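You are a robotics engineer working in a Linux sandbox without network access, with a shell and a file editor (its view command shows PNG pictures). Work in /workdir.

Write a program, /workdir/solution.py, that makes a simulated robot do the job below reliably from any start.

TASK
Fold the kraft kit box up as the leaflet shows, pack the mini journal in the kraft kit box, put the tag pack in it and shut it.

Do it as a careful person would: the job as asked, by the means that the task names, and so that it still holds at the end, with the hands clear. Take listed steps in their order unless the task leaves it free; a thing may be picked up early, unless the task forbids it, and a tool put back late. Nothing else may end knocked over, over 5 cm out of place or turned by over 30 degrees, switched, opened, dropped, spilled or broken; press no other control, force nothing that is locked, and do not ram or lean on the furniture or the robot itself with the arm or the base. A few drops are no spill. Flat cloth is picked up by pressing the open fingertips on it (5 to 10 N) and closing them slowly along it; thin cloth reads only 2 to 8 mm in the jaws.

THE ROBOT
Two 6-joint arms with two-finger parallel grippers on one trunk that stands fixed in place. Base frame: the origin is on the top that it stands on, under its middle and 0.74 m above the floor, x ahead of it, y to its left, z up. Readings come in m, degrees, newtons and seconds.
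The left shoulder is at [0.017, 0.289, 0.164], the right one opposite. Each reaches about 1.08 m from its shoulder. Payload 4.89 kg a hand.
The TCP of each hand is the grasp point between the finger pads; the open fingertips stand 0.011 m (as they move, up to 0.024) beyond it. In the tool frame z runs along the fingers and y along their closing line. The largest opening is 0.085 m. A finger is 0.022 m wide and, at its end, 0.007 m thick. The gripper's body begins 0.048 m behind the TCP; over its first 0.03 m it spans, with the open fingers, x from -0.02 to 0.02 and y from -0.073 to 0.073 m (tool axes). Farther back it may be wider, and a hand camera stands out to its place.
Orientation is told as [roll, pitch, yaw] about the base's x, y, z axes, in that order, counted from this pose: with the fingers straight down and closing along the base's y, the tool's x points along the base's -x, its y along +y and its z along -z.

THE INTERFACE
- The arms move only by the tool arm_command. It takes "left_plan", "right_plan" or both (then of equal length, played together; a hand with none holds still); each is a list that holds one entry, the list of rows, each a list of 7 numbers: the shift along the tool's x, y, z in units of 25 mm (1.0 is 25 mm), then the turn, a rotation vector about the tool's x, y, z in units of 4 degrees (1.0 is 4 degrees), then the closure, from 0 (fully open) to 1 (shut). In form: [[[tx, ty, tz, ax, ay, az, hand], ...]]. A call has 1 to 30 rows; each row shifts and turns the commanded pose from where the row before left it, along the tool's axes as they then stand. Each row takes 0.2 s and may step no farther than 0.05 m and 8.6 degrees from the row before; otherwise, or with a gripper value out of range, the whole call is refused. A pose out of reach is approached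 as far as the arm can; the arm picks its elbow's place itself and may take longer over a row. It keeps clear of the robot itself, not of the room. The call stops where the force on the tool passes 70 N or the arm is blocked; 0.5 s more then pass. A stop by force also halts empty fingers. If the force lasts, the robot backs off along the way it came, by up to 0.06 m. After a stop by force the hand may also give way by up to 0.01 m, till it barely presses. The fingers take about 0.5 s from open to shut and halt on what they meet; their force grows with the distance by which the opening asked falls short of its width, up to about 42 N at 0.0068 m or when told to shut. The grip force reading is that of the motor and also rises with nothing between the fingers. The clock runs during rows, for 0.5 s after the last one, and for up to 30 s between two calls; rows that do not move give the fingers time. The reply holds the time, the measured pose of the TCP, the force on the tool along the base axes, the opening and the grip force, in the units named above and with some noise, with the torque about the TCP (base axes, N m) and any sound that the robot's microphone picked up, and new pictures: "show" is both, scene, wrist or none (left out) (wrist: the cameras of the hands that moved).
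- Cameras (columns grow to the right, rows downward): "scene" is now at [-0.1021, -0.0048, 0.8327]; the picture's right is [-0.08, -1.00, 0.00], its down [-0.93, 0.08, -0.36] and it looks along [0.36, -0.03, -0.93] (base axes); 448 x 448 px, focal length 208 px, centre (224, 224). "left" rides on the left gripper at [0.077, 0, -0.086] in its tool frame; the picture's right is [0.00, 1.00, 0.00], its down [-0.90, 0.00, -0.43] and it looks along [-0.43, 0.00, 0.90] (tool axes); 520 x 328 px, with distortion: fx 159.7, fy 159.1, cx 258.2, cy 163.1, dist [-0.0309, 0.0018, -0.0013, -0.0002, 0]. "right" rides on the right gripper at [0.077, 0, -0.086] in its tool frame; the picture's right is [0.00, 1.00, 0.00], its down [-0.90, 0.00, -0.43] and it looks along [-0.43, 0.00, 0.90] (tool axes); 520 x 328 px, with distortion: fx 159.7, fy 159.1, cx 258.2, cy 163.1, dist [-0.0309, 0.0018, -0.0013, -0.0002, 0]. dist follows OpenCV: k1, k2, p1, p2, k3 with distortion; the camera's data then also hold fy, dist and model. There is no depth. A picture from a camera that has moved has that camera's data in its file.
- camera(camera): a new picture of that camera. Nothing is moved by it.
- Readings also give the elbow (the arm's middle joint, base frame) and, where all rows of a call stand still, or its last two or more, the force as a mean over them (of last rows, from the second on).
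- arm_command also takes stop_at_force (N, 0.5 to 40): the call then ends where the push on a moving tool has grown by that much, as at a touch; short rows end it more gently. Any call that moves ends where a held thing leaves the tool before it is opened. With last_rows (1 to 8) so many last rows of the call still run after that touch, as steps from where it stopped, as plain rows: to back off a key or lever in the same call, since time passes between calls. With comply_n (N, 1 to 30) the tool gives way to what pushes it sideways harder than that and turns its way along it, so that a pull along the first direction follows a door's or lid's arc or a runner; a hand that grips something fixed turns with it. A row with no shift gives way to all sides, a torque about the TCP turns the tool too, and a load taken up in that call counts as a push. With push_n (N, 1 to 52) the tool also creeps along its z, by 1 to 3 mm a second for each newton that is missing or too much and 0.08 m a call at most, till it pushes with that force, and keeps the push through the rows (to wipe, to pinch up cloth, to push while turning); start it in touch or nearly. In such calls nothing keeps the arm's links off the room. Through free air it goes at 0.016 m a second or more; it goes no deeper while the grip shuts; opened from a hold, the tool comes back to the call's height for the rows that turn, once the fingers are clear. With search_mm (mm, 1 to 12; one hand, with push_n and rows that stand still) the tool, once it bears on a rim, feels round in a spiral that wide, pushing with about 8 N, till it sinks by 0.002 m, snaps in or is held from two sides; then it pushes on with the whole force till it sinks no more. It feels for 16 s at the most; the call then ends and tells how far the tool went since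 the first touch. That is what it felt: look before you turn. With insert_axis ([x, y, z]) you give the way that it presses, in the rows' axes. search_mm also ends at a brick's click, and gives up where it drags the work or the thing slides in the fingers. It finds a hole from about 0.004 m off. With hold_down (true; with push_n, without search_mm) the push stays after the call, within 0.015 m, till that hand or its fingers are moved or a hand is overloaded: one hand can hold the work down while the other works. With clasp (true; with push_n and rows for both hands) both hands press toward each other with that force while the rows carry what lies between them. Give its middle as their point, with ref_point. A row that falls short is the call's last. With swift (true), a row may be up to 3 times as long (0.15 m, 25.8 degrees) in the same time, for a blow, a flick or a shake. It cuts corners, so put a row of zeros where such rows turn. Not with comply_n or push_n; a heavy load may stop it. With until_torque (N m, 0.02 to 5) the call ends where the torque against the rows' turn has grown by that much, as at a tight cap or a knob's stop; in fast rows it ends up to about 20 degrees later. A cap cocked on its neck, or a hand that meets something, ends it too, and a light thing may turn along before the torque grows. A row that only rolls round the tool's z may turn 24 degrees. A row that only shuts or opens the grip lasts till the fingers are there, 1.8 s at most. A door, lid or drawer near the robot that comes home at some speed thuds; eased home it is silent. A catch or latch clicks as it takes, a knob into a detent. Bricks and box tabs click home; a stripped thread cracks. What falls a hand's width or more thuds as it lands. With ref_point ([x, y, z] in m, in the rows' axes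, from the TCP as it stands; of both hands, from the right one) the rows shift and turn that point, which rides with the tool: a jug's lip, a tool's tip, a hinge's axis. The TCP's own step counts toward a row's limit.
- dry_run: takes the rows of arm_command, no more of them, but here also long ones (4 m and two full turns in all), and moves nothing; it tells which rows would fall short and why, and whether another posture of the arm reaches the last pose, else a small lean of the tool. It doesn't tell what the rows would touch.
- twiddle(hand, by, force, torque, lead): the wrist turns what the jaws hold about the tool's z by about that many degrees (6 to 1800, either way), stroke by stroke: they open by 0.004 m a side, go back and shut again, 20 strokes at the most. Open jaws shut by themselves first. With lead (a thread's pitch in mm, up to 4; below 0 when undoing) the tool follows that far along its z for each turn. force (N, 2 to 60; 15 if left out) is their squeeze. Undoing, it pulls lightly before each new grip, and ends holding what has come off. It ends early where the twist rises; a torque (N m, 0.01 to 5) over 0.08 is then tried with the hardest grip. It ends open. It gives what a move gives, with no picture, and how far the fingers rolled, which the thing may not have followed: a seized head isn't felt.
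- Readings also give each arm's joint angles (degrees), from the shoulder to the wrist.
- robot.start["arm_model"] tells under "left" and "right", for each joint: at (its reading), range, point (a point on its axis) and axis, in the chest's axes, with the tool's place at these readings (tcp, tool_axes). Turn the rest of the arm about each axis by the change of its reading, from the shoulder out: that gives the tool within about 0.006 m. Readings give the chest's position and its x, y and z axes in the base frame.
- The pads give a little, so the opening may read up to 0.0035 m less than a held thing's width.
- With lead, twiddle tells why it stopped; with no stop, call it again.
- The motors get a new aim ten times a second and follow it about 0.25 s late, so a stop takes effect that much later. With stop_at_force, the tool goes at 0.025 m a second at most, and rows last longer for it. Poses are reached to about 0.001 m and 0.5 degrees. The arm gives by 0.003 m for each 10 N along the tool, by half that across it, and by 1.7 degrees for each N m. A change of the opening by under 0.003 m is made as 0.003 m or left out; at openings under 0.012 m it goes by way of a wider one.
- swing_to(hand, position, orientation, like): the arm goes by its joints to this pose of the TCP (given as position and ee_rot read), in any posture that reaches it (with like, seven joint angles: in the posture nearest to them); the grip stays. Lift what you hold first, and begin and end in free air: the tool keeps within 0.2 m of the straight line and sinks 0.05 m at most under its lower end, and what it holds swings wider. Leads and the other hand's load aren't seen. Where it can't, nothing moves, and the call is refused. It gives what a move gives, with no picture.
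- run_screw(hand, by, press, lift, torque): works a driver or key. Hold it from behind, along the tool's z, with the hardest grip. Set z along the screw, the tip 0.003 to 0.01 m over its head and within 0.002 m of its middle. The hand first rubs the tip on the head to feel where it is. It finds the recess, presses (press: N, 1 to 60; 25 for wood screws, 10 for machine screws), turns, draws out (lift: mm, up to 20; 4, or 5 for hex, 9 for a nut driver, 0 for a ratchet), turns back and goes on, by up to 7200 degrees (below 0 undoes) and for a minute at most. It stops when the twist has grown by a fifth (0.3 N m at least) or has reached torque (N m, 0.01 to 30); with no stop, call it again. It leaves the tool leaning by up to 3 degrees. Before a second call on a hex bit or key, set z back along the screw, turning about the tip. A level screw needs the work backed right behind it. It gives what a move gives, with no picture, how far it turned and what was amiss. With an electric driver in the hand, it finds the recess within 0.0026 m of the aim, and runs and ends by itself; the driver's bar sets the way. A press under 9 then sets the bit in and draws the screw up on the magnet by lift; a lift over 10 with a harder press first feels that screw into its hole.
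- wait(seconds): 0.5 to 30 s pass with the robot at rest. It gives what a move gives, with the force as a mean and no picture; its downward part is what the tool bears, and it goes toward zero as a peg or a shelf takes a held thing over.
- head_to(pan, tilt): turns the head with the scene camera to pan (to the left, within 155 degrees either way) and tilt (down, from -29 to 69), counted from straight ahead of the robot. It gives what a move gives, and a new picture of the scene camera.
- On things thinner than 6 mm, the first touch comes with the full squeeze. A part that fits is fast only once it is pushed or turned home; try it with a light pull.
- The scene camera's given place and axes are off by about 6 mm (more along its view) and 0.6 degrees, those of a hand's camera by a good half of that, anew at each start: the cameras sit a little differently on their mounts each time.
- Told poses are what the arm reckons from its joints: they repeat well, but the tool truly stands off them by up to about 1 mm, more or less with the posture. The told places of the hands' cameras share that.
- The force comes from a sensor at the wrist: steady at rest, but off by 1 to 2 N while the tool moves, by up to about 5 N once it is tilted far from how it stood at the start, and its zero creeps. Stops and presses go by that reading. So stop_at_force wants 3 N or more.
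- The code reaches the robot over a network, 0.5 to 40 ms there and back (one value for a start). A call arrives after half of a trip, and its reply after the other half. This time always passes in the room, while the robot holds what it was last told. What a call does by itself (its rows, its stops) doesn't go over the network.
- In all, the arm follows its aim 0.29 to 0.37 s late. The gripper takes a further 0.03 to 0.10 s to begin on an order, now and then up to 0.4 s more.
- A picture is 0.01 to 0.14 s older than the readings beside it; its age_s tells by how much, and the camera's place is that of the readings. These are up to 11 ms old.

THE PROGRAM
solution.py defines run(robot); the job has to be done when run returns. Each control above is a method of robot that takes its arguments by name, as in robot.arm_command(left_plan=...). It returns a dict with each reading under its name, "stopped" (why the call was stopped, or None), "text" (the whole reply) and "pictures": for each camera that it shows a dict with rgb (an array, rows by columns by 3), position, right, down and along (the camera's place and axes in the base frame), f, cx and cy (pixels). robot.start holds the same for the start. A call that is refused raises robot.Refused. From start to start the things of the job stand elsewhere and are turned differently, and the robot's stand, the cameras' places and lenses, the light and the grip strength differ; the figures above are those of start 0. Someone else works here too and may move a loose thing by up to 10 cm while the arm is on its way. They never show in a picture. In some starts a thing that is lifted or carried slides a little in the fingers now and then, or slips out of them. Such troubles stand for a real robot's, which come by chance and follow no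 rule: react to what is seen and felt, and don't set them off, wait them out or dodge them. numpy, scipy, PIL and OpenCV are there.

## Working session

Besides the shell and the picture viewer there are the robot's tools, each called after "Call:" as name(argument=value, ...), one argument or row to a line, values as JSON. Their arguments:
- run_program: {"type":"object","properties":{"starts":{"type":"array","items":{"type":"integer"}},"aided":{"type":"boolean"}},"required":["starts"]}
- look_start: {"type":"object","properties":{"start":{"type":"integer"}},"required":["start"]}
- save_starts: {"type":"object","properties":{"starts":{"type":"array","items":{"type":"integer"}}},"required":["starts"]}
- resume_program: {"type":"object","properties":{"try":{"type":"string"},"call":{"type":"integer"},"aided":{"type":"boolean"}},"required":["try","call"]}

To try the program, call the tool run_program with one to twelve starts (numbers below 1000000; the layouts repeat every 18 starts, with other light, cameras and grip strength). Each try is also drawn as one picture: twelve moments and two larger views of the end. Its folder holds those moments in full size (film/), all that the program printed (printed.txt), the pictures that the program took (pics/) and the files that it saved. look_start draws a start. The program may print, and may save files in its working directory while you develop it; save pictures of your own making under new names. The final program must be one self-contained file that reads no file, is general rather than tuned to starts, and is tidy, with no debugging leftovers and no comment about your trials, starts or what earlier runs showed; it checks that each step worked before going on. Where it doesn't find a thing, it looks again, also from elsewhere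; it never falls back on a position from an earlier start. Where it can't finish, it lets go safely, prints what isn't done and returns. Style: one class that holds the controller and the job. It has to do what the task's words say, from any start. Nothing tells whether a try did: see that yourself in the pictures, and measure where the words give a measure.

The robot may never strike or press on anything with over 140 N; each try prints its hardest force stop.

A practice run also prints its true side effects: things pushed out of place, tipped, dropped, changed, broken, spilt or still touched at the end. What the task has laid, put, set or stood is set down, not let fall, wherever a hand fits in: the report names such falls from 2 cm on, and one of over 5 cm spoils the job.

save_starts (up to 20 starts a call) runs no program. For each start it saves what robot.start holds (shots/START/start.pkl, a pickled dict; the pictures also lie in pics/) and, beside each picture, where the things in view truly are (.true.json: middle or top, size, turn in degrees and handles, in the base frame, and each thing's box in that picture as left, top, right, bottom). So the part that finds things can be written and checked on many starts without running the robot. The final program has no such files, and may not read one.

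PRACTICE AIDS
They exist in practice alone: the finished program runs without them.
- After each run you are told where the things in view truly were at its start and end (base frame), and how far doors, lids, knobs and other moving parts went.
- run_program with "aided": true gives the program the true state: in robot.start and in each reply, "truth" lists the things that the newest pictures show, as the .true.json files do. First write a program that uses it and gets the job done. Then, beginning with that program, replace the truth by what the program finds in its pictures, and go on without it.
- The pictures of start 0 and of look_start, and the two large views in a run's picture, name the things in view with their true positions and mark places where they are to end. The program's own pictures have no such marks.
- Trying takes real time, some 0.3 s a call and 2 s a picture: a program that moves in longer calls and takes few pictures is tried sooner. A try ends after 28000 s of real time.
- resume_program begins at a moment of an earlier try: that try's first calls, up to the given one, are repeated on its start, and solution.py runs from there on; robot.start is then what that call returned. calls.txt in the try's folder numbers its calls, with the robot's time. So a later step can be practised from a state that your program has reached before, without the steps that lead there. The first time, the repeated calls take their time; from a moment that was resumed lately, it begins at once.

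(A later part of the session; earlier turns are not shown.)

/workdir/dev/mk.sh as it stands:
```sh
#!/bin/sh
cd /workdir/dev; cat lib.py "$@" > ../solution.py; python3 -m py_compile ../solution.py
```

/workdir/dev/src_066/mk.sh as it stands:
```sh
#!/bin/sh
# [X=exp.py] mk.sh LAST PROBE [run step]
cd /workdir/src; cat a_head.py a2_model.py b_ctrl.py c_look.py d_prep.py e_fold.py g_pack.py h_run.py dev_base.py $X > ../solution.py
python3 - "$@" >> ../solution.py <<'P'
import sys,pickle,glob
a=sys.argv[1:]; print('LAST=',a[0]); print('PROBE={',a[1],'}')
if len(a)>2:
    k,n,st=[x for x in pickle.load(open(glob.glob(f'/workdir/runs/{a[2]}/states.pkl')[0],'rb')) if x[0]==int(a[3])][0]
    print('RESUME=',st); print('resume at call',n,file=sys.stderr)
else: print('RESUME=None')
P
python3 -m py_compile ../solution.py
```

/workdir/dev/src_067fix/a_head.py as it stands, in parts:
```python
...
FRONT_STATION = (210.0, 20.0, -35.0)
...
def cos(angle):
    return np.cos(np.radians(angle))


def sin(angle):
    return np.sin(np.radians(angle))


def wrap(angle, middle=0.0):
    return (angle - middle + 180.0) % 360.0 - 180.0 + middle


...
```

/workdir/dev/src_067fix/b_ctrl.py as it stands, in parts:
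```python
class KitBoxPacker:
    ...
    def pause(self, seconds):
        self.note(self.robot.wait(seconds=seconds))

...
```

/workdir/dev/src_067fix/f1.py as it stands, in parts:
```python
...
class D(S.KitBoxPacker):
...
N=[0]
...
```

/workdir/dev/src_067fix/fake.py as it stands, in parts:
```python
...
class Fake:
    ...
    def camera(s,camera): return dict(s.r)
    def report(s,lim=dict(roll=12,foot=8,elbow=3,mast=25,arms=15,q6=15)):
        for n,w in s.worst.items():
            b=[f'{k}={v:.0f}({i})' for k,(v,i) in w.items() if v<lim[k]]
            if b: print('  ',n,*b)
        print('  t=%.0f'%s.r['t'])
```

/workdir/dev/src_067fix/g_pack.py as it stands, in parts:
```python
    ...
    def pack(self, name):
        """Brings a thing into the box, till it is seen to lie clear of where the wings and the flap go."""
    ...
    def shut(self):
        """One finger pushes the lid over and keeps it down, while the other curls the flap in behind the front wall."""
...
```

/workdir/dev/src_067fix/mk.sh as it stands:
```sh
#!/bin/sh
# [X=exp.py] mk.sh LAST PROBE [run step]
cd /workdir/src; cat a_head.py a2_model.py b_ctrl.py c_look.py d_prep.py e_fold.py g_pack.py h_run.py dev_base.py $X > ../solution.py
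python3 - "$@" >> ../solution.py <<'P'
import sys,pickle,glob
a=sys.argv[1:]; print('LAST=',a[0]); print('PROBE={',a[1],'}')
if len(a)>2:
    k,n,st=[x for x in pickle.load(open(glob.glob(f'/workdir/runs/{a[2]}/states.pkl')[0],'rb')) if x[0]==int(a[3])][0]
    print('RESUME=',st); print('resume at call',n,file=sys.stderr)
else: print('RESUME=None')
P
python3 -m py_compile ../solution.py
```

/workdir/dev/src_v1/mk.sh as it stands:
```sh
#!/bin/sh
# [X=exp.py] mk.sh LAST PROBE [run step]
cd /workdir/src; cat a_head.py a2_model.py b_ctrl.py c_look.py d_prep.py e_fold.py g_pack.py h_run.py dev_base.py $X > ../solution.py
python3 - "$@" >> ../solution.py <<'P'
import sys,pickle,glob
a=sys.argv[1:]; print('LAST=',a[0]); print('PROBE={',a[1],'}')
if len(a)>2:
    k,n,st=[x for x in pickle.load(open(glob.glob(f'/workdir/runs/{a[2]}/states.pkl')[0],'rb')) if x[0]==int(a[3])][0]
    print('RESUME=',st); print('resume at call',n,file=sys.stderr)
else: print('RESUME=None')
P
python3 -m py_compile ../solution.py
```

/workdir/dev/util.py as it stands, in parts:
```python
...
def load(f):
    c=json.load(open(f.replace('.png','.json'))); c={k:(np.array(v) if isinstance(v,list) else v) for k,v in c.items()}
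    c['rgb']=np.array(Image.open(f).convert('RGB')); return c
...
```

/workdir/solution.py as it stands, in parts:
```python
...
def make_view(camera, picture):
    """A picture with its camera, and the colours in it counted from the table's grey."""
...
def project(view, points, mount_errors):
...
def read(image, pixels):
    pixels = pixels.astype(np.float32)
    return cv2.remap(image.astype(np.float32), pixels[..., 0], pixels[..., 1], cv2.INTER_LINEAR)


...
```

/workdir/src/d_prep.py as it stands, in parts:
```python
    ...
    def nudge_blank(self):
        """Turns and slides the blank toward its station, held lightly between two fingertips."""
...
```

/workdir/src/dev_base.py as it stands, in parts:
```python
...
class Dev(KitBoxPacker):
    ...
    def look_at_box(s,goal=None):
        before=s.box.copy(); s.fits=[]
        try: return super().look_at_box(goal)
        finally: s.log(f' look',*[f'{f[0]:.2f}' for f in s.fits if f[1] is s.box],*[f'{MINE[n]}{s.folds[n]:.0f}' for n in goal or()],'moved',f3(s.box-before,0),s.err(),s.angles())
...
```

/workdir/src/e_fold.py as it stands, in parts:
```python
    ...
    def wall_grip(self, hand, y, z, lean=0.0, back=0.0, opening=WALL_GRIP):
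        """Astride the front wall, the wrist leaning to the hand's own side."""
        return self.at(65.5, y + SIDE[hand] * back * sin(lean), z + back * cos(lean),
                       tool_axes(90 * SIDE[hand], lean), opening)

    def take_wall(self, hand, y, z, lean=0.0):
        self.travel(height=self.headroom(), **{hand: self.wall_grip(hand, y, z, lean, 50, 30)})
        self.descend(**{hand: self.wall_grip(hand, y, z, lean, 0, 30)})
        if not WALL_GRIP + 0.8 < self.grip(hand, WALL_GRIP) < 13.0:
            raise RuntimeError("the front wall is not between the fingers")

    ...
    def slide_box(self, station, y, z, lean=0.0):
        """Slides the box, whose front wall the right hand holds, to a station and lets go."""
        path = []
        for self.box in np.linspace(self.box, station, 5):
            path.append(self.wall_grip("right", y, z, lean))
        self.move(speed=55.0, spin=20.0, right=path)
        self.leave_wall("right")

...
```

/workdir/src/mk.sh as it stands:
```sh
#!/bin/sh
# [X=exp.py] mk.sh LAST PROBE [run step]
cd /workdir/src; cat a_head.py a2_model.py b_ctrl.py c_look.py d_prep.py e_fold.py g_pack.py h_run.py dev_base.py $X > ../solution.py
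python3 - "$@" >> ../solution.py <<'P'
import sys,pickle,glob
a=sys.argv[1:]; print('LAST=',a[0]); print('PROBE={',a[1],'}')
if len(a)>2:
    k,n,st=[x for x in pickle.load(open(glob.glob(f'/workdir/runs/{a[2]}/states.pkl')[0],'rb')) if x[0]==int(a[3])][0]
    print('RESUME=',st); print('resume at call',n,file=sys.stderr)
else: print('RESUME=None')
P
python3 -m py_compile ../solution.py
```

Call:
resume_program(
  try="070_start211",
  call=391,
  aided=true,
)

```text
start 211: the program ran to its end; ended at 896 s after 32 calls; force stops 0; side effects: none; picture: runs/078_start211/film.png
truly, at the start (base frame, m): kraft kit box middle [0.16, -0.04, 0.002], turned -104.0 degrees; mini journal middle [0.093, 0.245, 0.009], turned -176.0 degrees; kraft kit box inside top [0.162, -0.04, 0.003], turned -104.0 degrees; tag pack middle [0.095, -0.228, 0.008], turned -135.0 degrees; kit box leaflet middle [0.511, 0.06, 0.133], turned -78.0 degrees; kraft kit box left lid wing middle [0.352, 0.013, 0.002], turned to 0.0 degrees (shut 90.0, open 0.0); kraft kit box lid flap middle [0.404, -0.099, 0.002], turned to 0.0 degrees (shut 90.0, open 0.0); kraft kit box left back ear middle [0.27, 0.042, 0.002], turned to 0.0 degrees (shut 90.0, open 0.0); kraft kit box lid middle [0.327, -0.08, 0.002], turned to 0.0 degrees (shut 90.0, open 0.0)
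truly, at the end (base frame, m): kraft kit box inside top [0.286, -0.055, 0.003], turned 58.0 degrees; kraft kit box left lid wing middle [0.24, -0.122, 0.024], turned to 95.7 degrees (shut 90.0, open 0.0); kraft kit box right lid wing middle [0.326, 0.014, 0.024], turned to 96.2 degrees (shut 90.0, open 0.0); kraft kit box right side middle [0.334, 0.017, 0.021], turned to 89.4 degrees (shut 90.0, open 0.0); kraft kit box left side middle [0.241, -0.129, 0.021], turned to 89.4 degrees (shut 90.0, open 0.0); kraft kit box lid middle [0.281, -0.052, 0.039], turned to 94.5 degrees (shut 90.0, open 0.0); kraft kit box wall top middle [0.343, -0.091, 0.04], turned to 93.2 degrees (shut 90.0, open 0.0); kraft kit box inner wall middle [0.34, -0.09, 0.021], turned to 87.4 degrees (shut 90.0, open 0.0); kit box leaflet middle [0.525, 0.063, 0.133], turned -80.0 degrees; kraft kit box back wall middle [0.228, -0.019, 0.021], turned to 86.9 degrees (shut 90.0, open 0.0); kraft kit box front wall middle [0.346, -0.093, 0.021], turned to 89.3 degrees (shut 90.0, open 0.0)
truly, parts that move: kraft kit box left lid wing turns from 90 (shut) to 0 (open) degrees: 0 at the start, 0 to 163.5 on the way, 95.7 at the end; kraft kit box lid flap turns from 90 (shut) to 0 (open) degrees: 0 at the start, -1.1 to 107.2 on the way, 82.9 at the end; kraft kit box left back ear turns from 90 (shut) to 0 (open) degrees: 0 at the start, -48.3 to 150.1 on the way, 89.2 at the end; kraft kit box lid turns from 90 (shut) to 0 (open) degrees: 0 at the start, -0.2 to 94.6 on the way, 94.5 at the end; kraft kit box right back ear turns from 90 (shut) to 0 (open) degrees: 0 at the start, -48.4 to 151.9 on the way, 89.2 at the end; kraft kit box right lid wing turns from 90 (shut) to 0 (open) degrees: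 0 at the start, -0.1 to 164.4 on the way, 96.2 at the end; kraft kit box back wall turns from 90 (shut) to 0 (open) degrees: -0 at the start, -0.5 to 90.7 on the way, 86.9 at the end; kraft kit box left side turns from 90 (shut) to 0 (open) degrees: 0 at the start, 0 to 151.4 on the way, 89.4 at the end
0 ['left', 'right'] [0.525, 0.063, 0.133] -80.0 [0.3404, 0.0336, 0.1807] [37.7, 0.4, 0.0, 114.7, 115.1, 90.0, -84.4] [0.3, 0.6, 0.5]
1 ['left', 'right'] [0.525, 0.063, 0.133] -80.0 [0.3441, 0.0044, 0.1712] [38.3, 3.9, 0.0, 112.7, 116.9, 86.1, -83.8] [0.3, 0.5, 0.5]
2 ['left', 'right'] [0.525, 0.063, 0.133] -80.0 [0.3459, -0.0245, 0.1479] [39.1, 8.2, 0.0, 112.2, 121.2, 82.6, -83.0] [0.5, 0.1, 1.4]
3 ['left', 'right'] [0.525, 0.063, 0.133] -80.0 [0.3461, -0.0557, 0.125] [40.0, 12.7, 0.0, 111.3, 125.5, 79.0, -82.0] [0.6, 0.7, 0.3]
4 ['left', 'right'] [0.525, 0.063, 0.133] -80.0 [0.345, -0.0859, 0.1021] [41.0, 17.2, 0.0, 110.1, 129.5, 75.5, -80.9] [0.4, 0.7, -0.1]
5 ['left', 'right'] [0.525, 0.063, 0.133] -80.0 [0.3451, -0.0857, 0.102] [41.0, 17.2, 0.0, 110.1, 129.7, 75.5, -80.9] [0.4, 0.5, 0.2]
0 ['left'] [0.525, 0.063, 0.133] -80.0 [0.3465, -0.0863, 0.0669] [41.0, 20.5, 0.0, 112.2, 135.4, 75.5, -80.9] [-3.1, 0.4, 28.7]
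0 ['left'] [0.525, 0.063, 0.133] -80.0 [0.3451, -0.0846, 0.083] [40.9, 18.8, 0.0, 111.4, 132.5, 75.5, -81.0] [0.2, 0.4, -0.5]
0 ['left', 'right'] [0.525, 0.063, 0.133] -80.0 [0.3449, -0.0853, 0.1007] [41.0, 17.3, 0.0, 110.3, 129.9, 75.5, -80.9] [0.2, -0.7, 0.1]
1 ['left', 'right'] [0.525, 0.063, 0.133] -80.0 [0.3461, -0.0572, 0.1115] [40.2, 13.9, 0.0, 112.0, 127.7, 79.1, -81.8] [0.4, 0.0, 0.3]
2 ['left', 'right'] [0.525, 0.063, 0.133] -80.0 [0.3467, -0.0261, 0.1346] [39.0, 9.4, 0.0, 113.0, 123.1, 82.3, -83.1] [0.1, -0.6, -0.3]
3 ['left', 'right'] [0.525, 0.063, 0.133] -80.0 [0.3456, 0.0038, 0.1577] [38.3, 4.9, 0.0, 113.9, 119.4, 86.4, -84.1] [0.8, -0.3, 0.4]
4 ['left', 'right'] [0.525, 0.063, 0.133] -80.0 [0.3432, 0.0331, 0.1806] [37.6, 0.7, 0.0, 114.4, 115.1, 90.1, -84.9] [-0.1, -0.3, -0.2]
5 ['left', 'right'] [0.525, 0.063, 0.133] -80.0 [0.3432, 0.0329, 0.1805] [37.6, 0.8, 0.0, 114.3, 115.0, 90.1, -84.9] [0.1, -0.5, 0.2]
```

```bash
cd /workdir/src; cat > x7.py <<'P'
class Dev(Dev):
    def seat_lid(self):
        for i in range(5):
            r=self.robot.camera(camera='scene'); t=self.tr['kit box leaflet']
            print(i,self.reply['t'],t['centre'],t['yaw'],self.reply['left_position'],self.reply['left_wrist_force'])
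            self.pause(2.0)
P
X=x7.py sh mk.sh 18 "" 070_start211 18
```

```text
resume at call 391
```

Call:
resume_program(
  try="070_start211",
  call=391,
  aided=true,
)

```text
start 211: the program ran to its end; ended at 885 s after 10 calls; force stops 0; side effects: none; picture: runs/079_start211/film.png
truly, at the start (base frame, m): kraft kit box middle [0.16, -0.04, 0.002], turned -104.0 degrees; mini journal middle [0.093, 0.245, 0.009], turned -176.0 degrees; kraft kit box inside top [0.162, -0.04, 0.003], turned -104.0 degrees; tag pack middle [0.095, -0.228, 0.008], turned -135.0 degrees; kit box leaflet middle [0.511, 0.06, 0.133], turned -78.0 degrees; kraft kit box left lid wing middle [0.352, 0.013, 0.002], turned to 0.0 degrees (shut 90.0, open 0.0); kraft kit box lid flap middle [0.404, -0.099, 0.002], turned to 0.0 degrees (shut 90.0, open 0.0); kraft kit box left back ear middle [0.27, 0.042, 0.002], turned to 0.0 degrees (shut 90.0, open 0.0); kraft kit box lid middle [0.327, -0.08, 0.002], turned to 0.0 degrees (shut 90.0, open 0.0)
truly, at the end (base frame, m): kraft kit box inside top [0.285, -0.055, 0.003], turned 58.0 degrees; kraft kit box left lid wing middle [0.24, -0.122, 0.025], turned to 95.7 degrees (shut 90.0, open 0.0); kraft kit box right lid wing middle [0.326, 0.014, 0.025], turned to 96.2 degrees (shut 90.0, open 0.0); kraft kit box left side middle [0.24, -0.129, 0.021], turned to 89.4 degrees (shut 90.0, open 0.0); kraft kit box right side middle [0.333, 0.017, 0.021], turned to 89.4 degrees (shut 90.0, open 0.0); kraft kit box lid middle [0.281, -0.052, 0.039], turned to 94.3 degrees (shut 90.0, open 0.0); kraft kit box wall top middle [0.343, -0.091, 0.041], turned to 89.0 degrees (shut 90.0, open 0.0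); kraft kit box inner wall middle [0.339, -0.089, 0.022], turned to 89.9 degrees (shut 90.0, open 0.0); kraft kit box back wall middle [0.228, -0.019, 0.021], turned to 86.9 degrees (shut 90.0, open 0.0); kit box leaflet middle [0.525, 0.063, 0.133], turned -80.0 degrees; kraft kit box front wall middle [0.345, -0.093, 0.021], turned to 89.2 degrees (shut 90.0, open 0.0)
truly, parts that move: kraft kit box left lid wing turns from 90 (shut) to 0 (open) degrees: 0 at the start, 0 to 95.7 on the way, 95.7 at the end; kraft kit box lid flap turns from 90 (shut) to 0 (open) degrees: 0 at the start, 0 to 0 on the way, 0 at the end; kraft kit box left back ear turns from 90 (shut) to 0 (open) degrees: 0 at the start, 0 to 0 on the way, 0 at the end; kraft kit box lid turns from 90 (shut) to 0 (open) degrees: 0 at the start, 0 to 94.3 on the way, 94.3 at the end; kraft kit box right lid wing turns from 90 (shut) to 0 (open) degrees: 96.2 at the start, 96.2 to 96.2 on the way, 96.2 at the end; kraft kit box left side turns from 90 (shut) to 0 (open) degrees: 89.4 at the start, 89.4 to 89.4 on the way, 89.4 at the end; kraft kit box right side turns from 90 (shut) to 0 (open) degrees: 89.4 at the start, 89.4 to 89.4 on the way, 89.4 at the end; kraft kit box wall top turns from 90 (shut) to 0 (open) degrees: 89 at the start, 89 to 89 on the way, 89 at the end
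0 872.0 [0.525, 0.063, 0.133] -80.0 [0.3405, 0.0336, 0.1808] [0.1, 0.7, 0.5]
1 874.6 [0.525, 0.063, 0.133] -80.0 [0.3405, 0.0335, 0.1808] [0.3, 0.7, 0.8]
2 877.1 [0.525, 0.063, 0.133] -80.0 [0.3405, 0.0335, 0.1808] [0.3, 0.5, 0.6]
3 879.7 [0.525, 0.063, 0.133] -80.0 [0.3405, 0.0336, 0.1808] [0.3, 0.6, 0.5]
4 882.2 [0.525, 0.063, 0.133] -80.0 [0.3405, 0.0336, 0.1808] [0.4, 0.7, 0.7]
```

```bash
cd /workdir; cat > /tmp/leaf.py <<'P'
import pickle,sys,cv2,numpy as np
sys.path.insert(0,'/workdir')
import solution as S
shots=pickle.load(open(sys.argv[1]+'/shots.pkl','rb'))
g=np.stack(np.meshgrid(np.arange(330,530,1.),np.arange(-200,100,1.),0.),axis=-1)[:,:,0]
ims=[]
for s in shots:
    if s['tag']!='look_at_box': continue
    c,p=s['pics'][0]
    v=S.make_view(c,p); im=S.read(p['rgb'],S.project(v,g,s['mount'])).astype(np.uint8).copy()
    for x in (70,100): cv2.line(im,(x,0),(x,300),(255,0,0),1)
    cv2.putText(im,f"{s['step']} {s['t']:.0f}",(2,14),0,.5,(0,0,255),1); ims.append(im)
while len(ims)%8: ims.append(ims[0]*0)
cv2.imwrite('/tmp/a.png',np.vstack([np.hstack(ims[i:i+8]) for i in range(0,len(ims),8)])[...,::-1])
P
python3 /tmp/leaf.py runs/070_start211
```

```text
(no output)
```

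View /tmp/a.png

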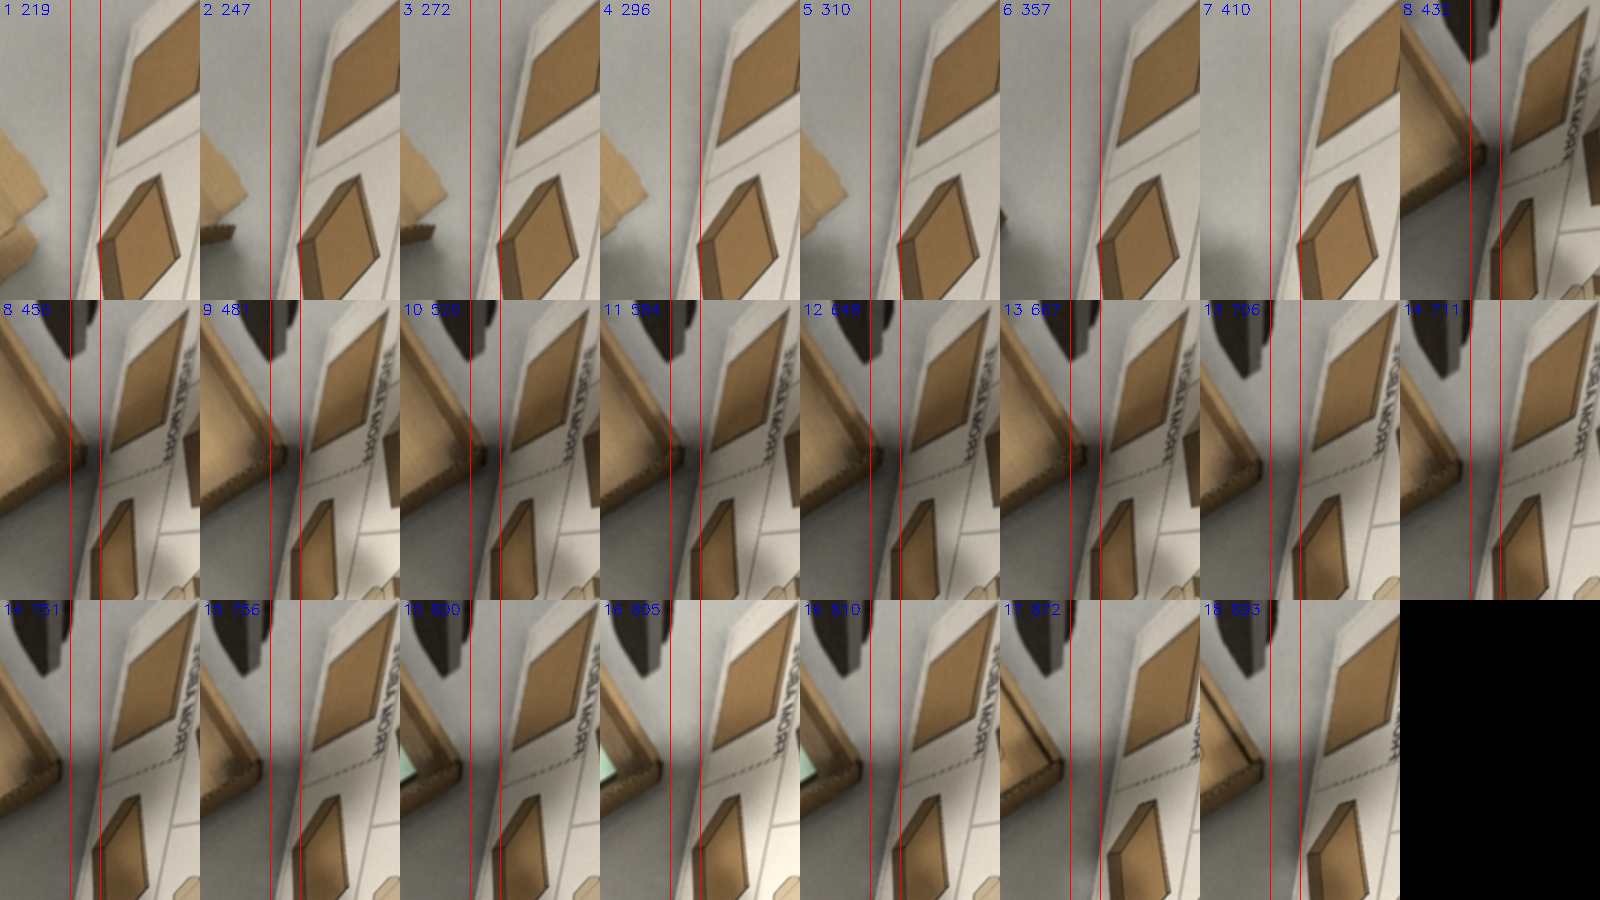

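```bash
cd /workdir/src; cat fake.py f1.py f3.py; cd ..; python3 - <<'P'
import json,glob,numpy as np
for s in range(18):
    for f in glob.glob(f'shots/{s}/pics/*scene*.true.json'):
        T=json.load(open(f)); T=T if isinstance(T,list) else T.get('things',T)
        for t in T:
            if 'leaflet' in t['name']:
                c=np.array(t['centre'][:2])*1000; a=np.radians(t['yaw']); u=np.array([np.cos(a),np.sin(a)]); n=np.array([-u[1],u[0]]); n*=np.sign(n@c)
                e=[c-n*t['size'][1]*500+k*u*t['size'][0]*500 for k in(-1,1)]
                print(s,c,t['yaw'],np.round(e).tolist(),'cam clear',round(-(np.array([435,61])-e[0])@n))
P
```

```text
"""offline kinematic stand-in: joint limits and rough clearances"""
import sys,pickle,numpy as np
from scipy.spatial.transform import Rotation as Rot
R0=np.diag([-1.,1,-1]); Z=np.array([0,0,1.])
def unit(v): return v/np.linalg.norm(v)
def arm(h,p,R):
    M=np.diag([1,1 if h=='left' else -1,1.]); p=M@p; z=M@R[:,2]; x=M@R[:,0]
    W=p-0.242*z; b=np.array([.06,.42,.164]); dv=W-b; rr=np.hypot(*dv[:2])
    ph=np.arctan2(dv[1],dv[0])+np.arcsin(min(1,.134/rr)); er=np.array([np.cos(ph),np.sin(ph),0]); el=np.cross(Z,er)
    a6=unit(np.cross(z,el)); w1=W-.1*a6-b; r,hz=w1@er,w1[2]
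    c=np.clip((r*r+hz*hz-.425**2-.392**2)/(2*.425*.392),-1,1)
    q4=np.arccos(c); q2=np.arctan2(r,hz)-np.arctan2(.392*np.sin(q4),.425+.392*c)
    q5=(np.degrees(q2+q4+np.arctan2(a6[2],a6@er))+66)%360-66
    q6=np.degrees(np.arctan2(np.cross(-el,z)@a6,-el@z))
    q7=np.degrees(np.arctan2(np.cross(-a6,x)@-z,-a6@x))
    W1=W-.1*a6; E=b+.425*(np.sin(q2)*er+np.cos(q2)*Z); F=b+r*er+hz*Z
    caps={'fing':(p+.02*z,p-.03*z,.015),'body':(p-.07*z,p-.14*z,.042),'cam':(p+.07*x-.086*z,p+.07*x-.11*z,.025),'w3':(p-.16*z,W-.02*z,.045),'w2':(W,W1,.045),'w1':(W1-.02*el,F,.048),'fore':(F,E,.045)}
    return np.array([-np.degrees(ph),np.degrees(q2),np.degrees(q4),q5,q6,q7]),rr,{k:(M@a,M@c_,r_) for k,(a,c_,r_) in caps.items()}
T=np.linspace(0,1,9)[:,None]
def gap(a,b):
    A=a[0]+T*(a[1]-a[0]); d=b[1]-b[0]; t=np.clip((A-b[0])@d/(d@d),0,1)[:,None]
    return np.linalg.norm(A-b[0]-t*d,axis=1).min()-a[2]-b[2]
MAST=(np.array([0,0,0.]),np.array([-.02,0,.8]),.04)
class Fake:
    class Refused(Exception): pass
    def __init__(s,start,verbose=False):
        s.start=pickle.load(open(f'/workdir/shots/{start}/start.pkl','rb')); s.r=dict(s.start); s.r['text']=''; s.r['stopped']=None; s.verbose=verbose
        s.pose={h:(np.array(s.r[h+'_position']),Rot.from_euler('xyz',s.r[h+'_ee_rot'],degrees=True).as_matrix()@R0) for h in('left','right')}
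        s.q={h:arm(h,*s.pose[h])[0] for h in s.pose}; s.worst={}
    def who(s):
        f=sys._getframe(2); n=[]
        while f: 
            if f.f_code.co_name not in('move','travel','grip','both','run','<module>','arm_command','<lambda>','attempt','fold','hold_base'): n.append(f.f_code.co_name)
            f=f.f_back
        return '.'.join(n[:2][::-1])
    def note(s,k,v,info=''):
        w=s.worst.setdefault(s.name,{})
        if k not in w or v<w[k][0]: w[k]=(v,info)
    def arm_command(s,left_plan=None,right_plan=None,**kw):
        plans={h:p[0] for h,p in(('left',left_plan),('right',right_plan)) if p}; s.name=s.who()
        assert len({len(p) for p in plans.values()})==1
        for i in range(len(next(iter(plans.values())))):
            for h,p in plans.items():
                row=np.array(p[i]); assert np.linalg.norm(row[:3])<=2.0 and np.linalg.norm(row[3:6])<=2.15,(s.name,row)
                P,R=s.pose[h]; s.pose[h]=(P+R@row[:3]*.025,R@Rot.from_rotvec(np.radians(4*row[3:6])).as_matrix()); s.r[h+'_width']=.085*(1-row[6])
            A={h:arm(h,*s.pose[h]) for h in s.pose}
            for h in plans:
                q,rr,caps=A[h]; s.note('roll',175-abs(q[5]) if abs(q[5]-s.q[h][5])<90 else -99,h[0]); s.q[h]=q
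                s.note('foot',rr*1000-262,h[0]); s.note('elbow',164-q[2],h[0]); s.note('q6',min(q[4],170-q[4]),h[0])
                for k,c in caps.items(): s.note('mast',gap(c,MAST)*1000,h[0]+k)
            for k,c in A['left'][2].items():
                for k2,c2 in A['right'][2].items():
                    if np.linalg.norm(c[0]-c2[0])<.5: s.note('arms',gap(c,c2)*1000,k+'/'+k2)
            s.r['t']+=.2
        s.r['t']+=.5
        for h in plans: s.r[h+'_position']=s.pose[h][0].tolist(); s.r[h+'_ee_rot']=Rot.from_matrix(s.pose[h][1]@R0.T).as_euler('xyz',degrees=True).tolist()
        return dict(s.r)
    def wait(s,seconds): s.r['t']+=seconds; return dict(s.r)
    def camera(s,camera): return dict(s.r)
    def report(s,lim=dict(roll=12,foot=8,elbow=3,mast=25,arms=15,q6=15)):
        for n,w in s.worst.items():
            b=[f'{k}={v:.0f}({i})' for k,(v,i) in w.items() if v<lim[k]]
            if b: print('  ',n,*b)
        print('  t=%.0f'%s.r['t'])
import os,json; os.chdir('/tmp'); import sys; sys.path[:0]=['/workdir','/workdir/src']
import fake, solution as S, numpy as np
class D(S.KitBoxPacker):
    def look(s,*c): return [None]
    def spot_item(s,name,views):
        if name not in s.items: s.items[name]=S.Dev.true_item(s,name)
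        else: h='left' if s.items[name][1]>0 else 'right'; s.items[name][:2]=s.parking_spot(h)
        return True
    def find_box(s,shapes=None,views=None):
        if s.box is None: s.box=S.Dev.true_box(s)
        else: next(s.overviews())
    def nudge_blank(s): super().nudge_blank(); print('   nudge',np.round(s.box))
    def fit_box(s,views,guess,shape,loose=()): return 1,s.box,shape
    def pause(s,t): super().pause(t); s.clicks+=2
    def width(s,h):
        w=super().width(h); n=[f.f_code.co_name for f in(sys._getframe(1),sys._getframe(2))]
        if 'measured' in n: return w
        return 9.5 if 'take_wall' in n or 'roll_inner_wall' in n else w+5 if 'carry_in' in n else 3
S.fit_outline=lambda v,f,g,*a:(np.array(g),1)
N=[0]
def sb(v,m,n,b,l): N[0]+=l<10; return np.array([*S.ITEM_SEAT[n],0])+(0,20*(N[0]%3==2),0),float(N[0]%3!=1)
S.search_box=sb
S.card_covered=lambda *a:0
for k in map(int,sys.argv[2:]):
    r=fake.Fake(k); d=D(r); d.tr=d.now={t['name']:t for t in sum([json.load(open(f'/workdir/shots/{k}/pics/000_{c}.true.json'))['things'] for c in('left','right','scene')],[])}
    print(k)
    try:
        for w,st in d.steps()[:int(sys.argv[1])+1]: st()
    except RuntimeError as e: print('ERR',e)
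    r.report()
import os,json,pickle,itertools; os.chdir('/tmp'); import sys; sys.path[:0]=['/workdir','/workdir/src']
import fake, solution as S, numpy as np
src=open('/workdir/src/f1.py').read(); exec(src[src.index('class D'):src.index('for k in map')])
st=pickle.loads(S.RESUME)[1]
def trial(station,acts):
    r=fake.Fake(0); d=D(r); d.calibrated=True; d.box=np.array(station,float); d.folds=dict(st['folds']); d.look_at_box(); r.worst={}
    out={}
    for n in acts:
        r.worst={}
        if n=='ears': 
            for h in S.HANDS: d.fold_ear(h,-1); d.look_at_box()
        elif n=='raise': d.raise_back_wall(); d.folds['back wall']=44; d.look_at_box()
        elif n=='flap': d.folds['back wall']=41; d.fold_flap()
        else: d.folds['back wall']=44; d.fold_wing(n); d.look_at_box()
        w={}
        for v in r.worst.values():
            for k,x in v.items(): w[k]=min(w.get(k,(999,'')),x)
        lim=dict(roll=12,foot=8,elbow=3,mast=25,arms=15,q6=15)
        out[n]=' '.join(f'{k}{v:.0f}{i}' for k,(v,i) in w.items() if v<lim[k])
    return out
for s in eval(sys.argv[1]): print(s,{k:v for k,v in trial(s,sys.argv[2:]).items() if v})
13 [511.  61.] -78.0 [[373.0, 246.0], [460.0, -164.0]] cam clear -22
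```

```bash
cd /workdir; python3 - <<'P'
import json,glob,numpy as np
for s in range(18):
    names={}
    for f in glob.glob(f'shots/{s}/pics/*.true.json'):
        for t in json.load(open(f))['things']:
            if not t['name'].startswith('kraft'): names[t['name']]=t
    print(s,[(n,t['centre'],t['size'],t['yaw']) if 'leaf' in n else n[:3] for n,t in names.items()])
import cv2
ims=[cv2.imread(glob.glob(f'shots/{s}/pics/*scene.png')[0])[:330,40:408] for s in range(18)]
cv2.imwrite('/tmp/a.png',cv2.resize(np.vstack([np.hstack(ims[i:i+6]) for i in(0,6,12)]),None,fx=.75,fy=.75,interpolation=cv2.INTER_AREA))
P
```

```text
0 ['min', 'tag']
1 ['min', 'tag']
2 ['min', 'tag']
3 ['min', 'tag']
4 ['min', 'tag']
5 ['min', 'tag']
6 ['min', 'tag']
7 ['min', 'tag']
8 ['min', 'tag', 'pin']
9 ['min', 'tag']
10 ['min', 'tag']
11 ['min', 'tag']
12 ['min', 'tag', 'pin']
13 ['min', 'tag', ('kit box leaflet', [0.511, 0.061, 0.133], [0.42, 0.193, 0.265], -78.0)]
14 ['min', 'tag', 'pin']
15 ['min', 'tag', 'pin']
16 ['min', 'tag']
17 ['min', 'tag', 'pin']
```

View /tmp/a.png

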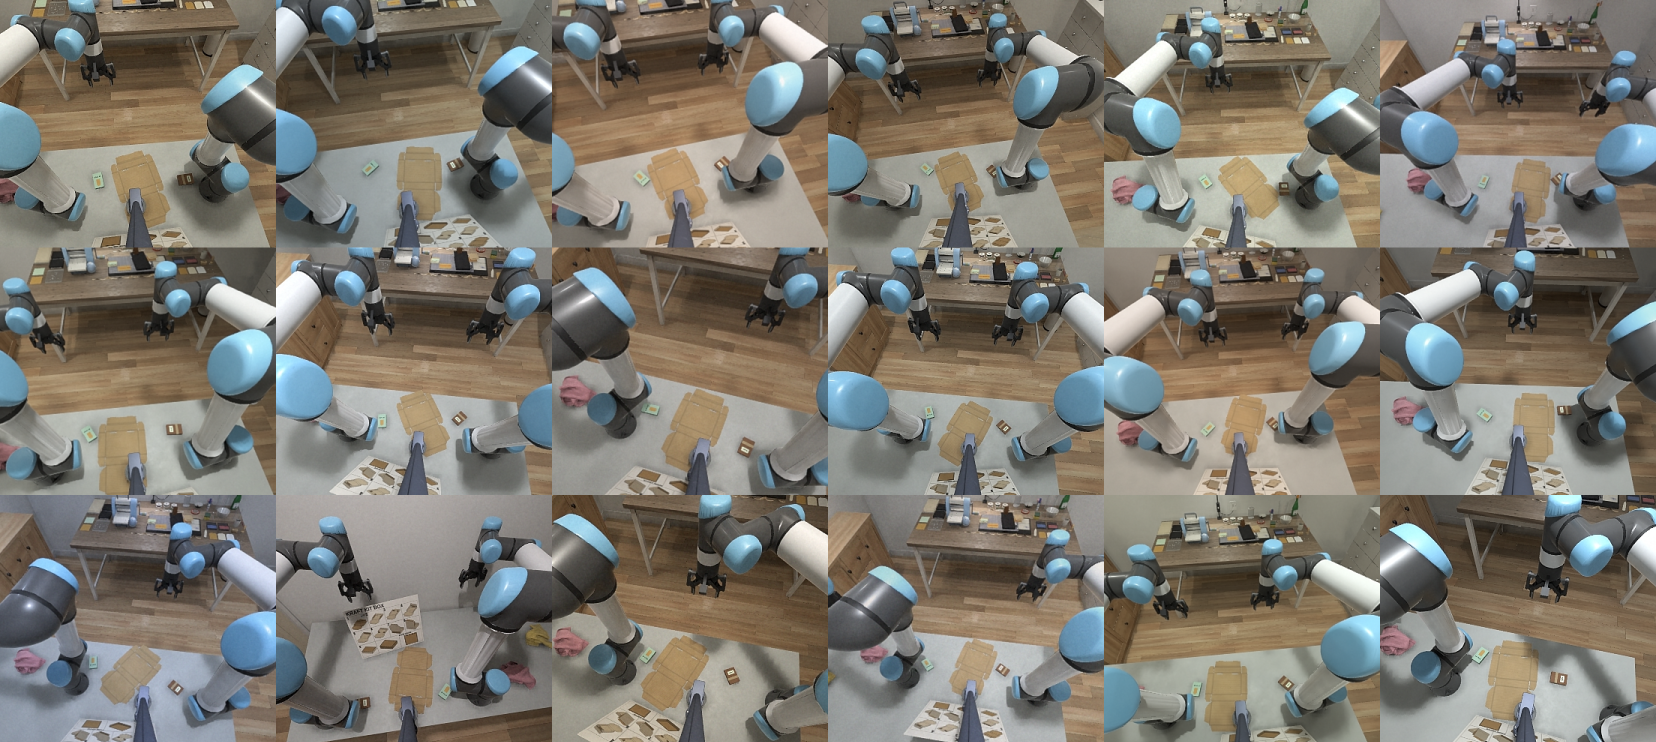

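```bash
cd /workdir/src; sh mk.sh 18 ""; cat > f4.py <<'P'
import os,json,pickle,itertools; os.chdir('/tmp'); import sys; sys.path[:0]=['/workdir','/workdir/src']
import fake, solution as S, numpy as np
src=open('/workdir/src/f1.py').read(); exec(src[src.index('class D'):src.index('for k in map')])
st=pickle.loads([x for x in pickle.load(open('/workdir/runs/070_start211/states.pkl','rb')) if x[0]==14][0][2])[1]
for station in eval(sys.argv[1]):
    S.PACK_STATION=station
    r=fake.Fake(0); d=D(r); d.calibrated=True; d.box=np.array(S.BACK_STATION,float); d.folds=dict(st['folds']); d.items={'mini journal':np.array([305.,-275,-60]),'tag pack':np.array([305.,275,30])}; d.look_at_box(); r.worst={}
    d.take_wall('right',-55,22,20); d.slide_box(station,-55,22,20); N[0]=0
    d.pack('mini journal'); d.pack('tag pack'); d.shut(); d.folds.update({'back wall':87,'lid':93}); d.look_at_box(); d.seat_lid()
    tip,ax,_=d.wall_grip('left',48,27,40); cam=tip+77*ax[:,0]-105*ax[:,2]
    print(station,'cam',np.round(cam),'clear',round(-(cam[:2]-[373,246])@[.978,.208])); r.report()
P
python3 f4.py "[(285,-55,-32),(265,-55,-32),(265,-45,-32),(260,-40,-32),(265,-55,-38),(268,-55,-26),(255,-30,-32)]"
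```

```text
(285, -55, -32) cam [433.  58.  58.] clear -20
   slide_box.leave_wall foot=6(r)
   pack.look_at_box foot=6(r)
   shut mast=16(rw1)
  t=189
(265, -55, -32) cam [413.  58.  58.] clear 0
   slide_box.leave_wall foot=-8(r)
   pack.look_at_box foot=-8(r)
   shut mast=3(rw1)
  t=190
(265, -45, -32) cam [413.  68.  58.] clear -2
   slide_box.leave_wall foot=-0(r)
   pack.look_at_box foot=-0(r)
   shut mast=-2(rw1)
  t=190
(260, -40, -32) cam [408.  73.  58.] clear 2
   slide_box.leave_wall foot=0(r)
   pack.look_at_box foot=0(r)
   shut mast=-7(rw1)
  t=190
(265, -55, -38) cam [424.  42.  58.] clear -8
   slide_box foot=6(r)
   slide_box.leave_wall foot=-16(r)
   pack.look_at_box foot=-16(r)
   shut mast=4(rw1)
  t=193
(268, -55, -26) cam [403.  73.  58.] clear 6
   slide_box.leave_wall foot=6(r)
   pack.look_at_box foot=6(r)
   shut mast=7(rw1)
  t=189
(255, -30, -32) cam [403.  83.  58.] clear 5
   slide_box.leave_wall foot=5(r)
   pack.look_at_box foot=5(r)
   shut mast=-14(rw1)
  t=190
```

```bash
cd /workdir/src; python3 f4.py "[(278,-55,-22),(282,-58,-20),(278,-62,-22),(280,-62,-18),(275,-60,-25),(280,-70,-20)]"
```

```text
(278, -55, -22) cam [404.  82.  58.] clear 4
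   shut mast=16(rw1) arms=14(w3/w1)
  t=189
(282, -58, -20) cam [403.  84.  58.] clear 4
   shut mast=22(rw1) arms=9(w3/w1)
  t=189
(278, -62, -22) cam [404.  75.  58.] clear 5
   shut mast=20(rw1) arms=12(w3/w1)
  t=189
(280, -62, -18) cam [396.  84.  58.] clear 11
   shut arms=6(w3/w1)
   look_at_box arms=12(w3/w1)
  t=189
(275, -60, -25) cam [408.  70.  58.] clear 2
   shut mast=15(rw1)
  t=189
(280, -70, -20) cam [401.  72.  58.] clear 9
   shut arms=7(w3/w1)
   look_at_box arms=13(w3/w1)
  t=189
```

```bash
cd /workdir; grep -rn "drag_box" --include=*.py . | grep -v "^./runs" | head -5; grep -ln "def drag_box" runs/*/solution.py | tr '\n' ' '; f=$(grep -ln "def drag_box" runs/*/solution.py | tail -1); grep -n "def drag_box" -A16 $f; for f in $(grep -ln "def drag_box" runs/*/solution.py); do d=$(dirname $f); grep -h "drag_box" $d/moves.txt $d/log.txt $d/printed.txt 2>/dev/null | head -5; done | head -30
```

```text
./src/t1.py:22:        s.drag_box(FRONT_STATION)
./dev/src_066/t1.py:22:        s.drag_box(FRONT_STATION)
./dev/src_v1/t1.py:22:        s.drag_box(FRONT_STATION)
./dev/src_067fix/t1.py:22:        s.drag_box(FRONT_STATION)
runs/033_start1/solution.py runs/033_start11/solution.py runs/033_start13/solution.py runs/033_start14/solution.py runs/033_start15/solution.py runs/033_start4/solution.py runs/034_start1/solution.py 236:    def drag_box(self, goal):
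237-        """Draws the box to a place with two fingertips on its base, turning it stroke by stroke."""
238-        start = self.box.copy()
239-        whole = wrap(goal[2] - start[2])
240-        if cos(start[2]) < 0:  # the lid points away from the robot: draw it in before it swings round
241-            pivot = on_table(start, (25, 0, 0))[:2]
242-        else:
243-            pivot = (max(start[0], goal[0]), goal[1])
244-        strokes = max(1, int(np.ceil(abs(whole) / 42)))
245-        for n in range(strokes):
246-            first, last = start[2] + whole * np.array([n, n + 1]) / strokes
247-            places = [self.box] + [(*pivot, heading) for heading in np.linspace(first, last, 6)]
248-            places += [(goal[0], goal[1], last)] * (n == strokes - 1)
249-            across = 90 - (first + last) / 2
250-            spot = 72 * np.array([cos(across), sin(across), 0])
251-            self.slide({hand: [on_table(place, SIDE[hand] * spot)[:2] for place in places] for hand in HANDS},
252-                       top=3.0, push=7.0)
```

```bash
cd /workdir; head -c 1500 runs/034_start1/printed.txt; ls runs/034_start1; head -c 1500 runs/034_start1/log.txt; cd src; cat > f5.py <<'P'
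import os,json,pickle,itertools; os.chdir('/tmp'); import sys; sys.path[:0]=['/workdir','/workdir/src']
import fake, solution as S, numpy as np
class D(S.KitBoxPacker):
    def travel(s,*a,**k): pass
    def move(s,*a,**k): pass
    def trim(s,*a): pass
d=D(fake.Fake(0))
for name,f,h in (('flat',{},-35),('flat0',{},0),('flat',{},20),('flat',{},167),('one',{'right side':88},-35),('two',{'right side':88,'left side':88},-35),('wall',{'right side':85,'left side':85,'front wall':50},-35)):
    print(name,h)
    for dx in range(100,-101,-25):
        row=''
        for dy in range(125,-126,-25):
            d.folds={**dict.fromkeys(S.CREASES,0.),**f}; d.box=np.array([210.+dx,20.+dy,h]); n=0
            try:
                while n<9 and not(np.linalg.norm(d.box[:2]-S.FRONT_STATION[:2])<13 and abs(S.wrap(d.box[2]+35))<4.5): d.nudge_blank(); n+=1
                row+=str(n)
            except RuntimeError: row+='x' if n==0 else 'y'
        print('  ',210+dx,row)
P
python3 f5.py | awk '{a[(NR-1)%10]=a[(NR-1)%10] sprintf("%-19s",$0)} END{for(i=0;i<10;i++)print a[i]}'
```

```text
calls.txt
film
film.png
log.txt
moves.txt
pics
printed.txt
shots.pkl
solution.py
57s vert 7 want [15 32 -19] got [1 22 -2] ['[-2 0 5]', '[2 -5 10]']
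65s cam10 7 want [14 -10 7] got [8 -6 2] ['[-1 3 7]', '[-2 -0 7]']
67s !! run.travel 67s |L [0.2 71.2 75.1] |R [1.4 -71.5 75.3] left hand out of reach, approached as far as the arm can: row 5 (row 5: the arm would meet the other arm; short by 0.001 m and 4.0
67s a hand could not reach its place
68s cam-10 7 want [6 16 -19] got [0 0 0] ['[-1 3 7]', '[-2 -0 7]']
76s cam25 7 want [6 -4 5] got [2 -1 1] ['[0 3 7]', '[-2 1 7]']
85s open 7 want [4 17 -20] got [1 10 -3] ['[-3 -2 7]', '[3 -2 3]']
93s side4 7 want [3 -13 7] got [2 -8 2] ['[0 2 6]', '[-3 0 6]']
102s vert 15 want [1 15 -19] got [0 7 -5] ['[-6 -0 13]', '[5 -5 12]']
110s cam10 3 want [1 -12 10] got [5 -5 1] ['[0 0 0]', '[-0 1 4]']
flat -35           flat0 0            flat 20            flat 167           one -35            two -35            wall -35           
   310 11111111111    310 11111111111    310 11111111111    310 yyyy2222222    310 11111111111    310 11111111111    310 11111111111 
   285 11111111111    285 11111111111    285 11111111111    285 yyyy2222222    285 11111111111    285 11111111111    285 11111111111 
   260 11111111111    260 11111111111    260 11111111111    260 yyyy2222222    260 11111111111    260 11111111111    260 11111111111 
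   235 11111111111    235 11111111111    235 11111111111    235 yyyy2222222    235 11111111111    235 11111111111    235 x1111111111 
   210 11111011111    210 11111111111    210 11111111111    210 yyyy2222222    210 11111011111    210 11111011111    210 xx111011111 
   185 11111111111    185 11111111111    185 11111111111    185 yyyy2222222    185 11111111111    185 1111111111x    185 xxx1111111x 
   160 11111111111    160 11111111111    160 x1111111111    160 yyyy2222222    160 11111111111    160 1111111111x    160 xxxxx11111x 
   135 1111111111x    135 11111111111    135 xx111111111    135 yyyy2222222    135 1111111111x    135 1111111111x    135 xxxxxx1111x 
   110 111111111xx    110 11111111111    110 xxx11111111    110 yyyy2222222    110 111111111xx    110 1111111111x    110 xxxxxxx111x 
```

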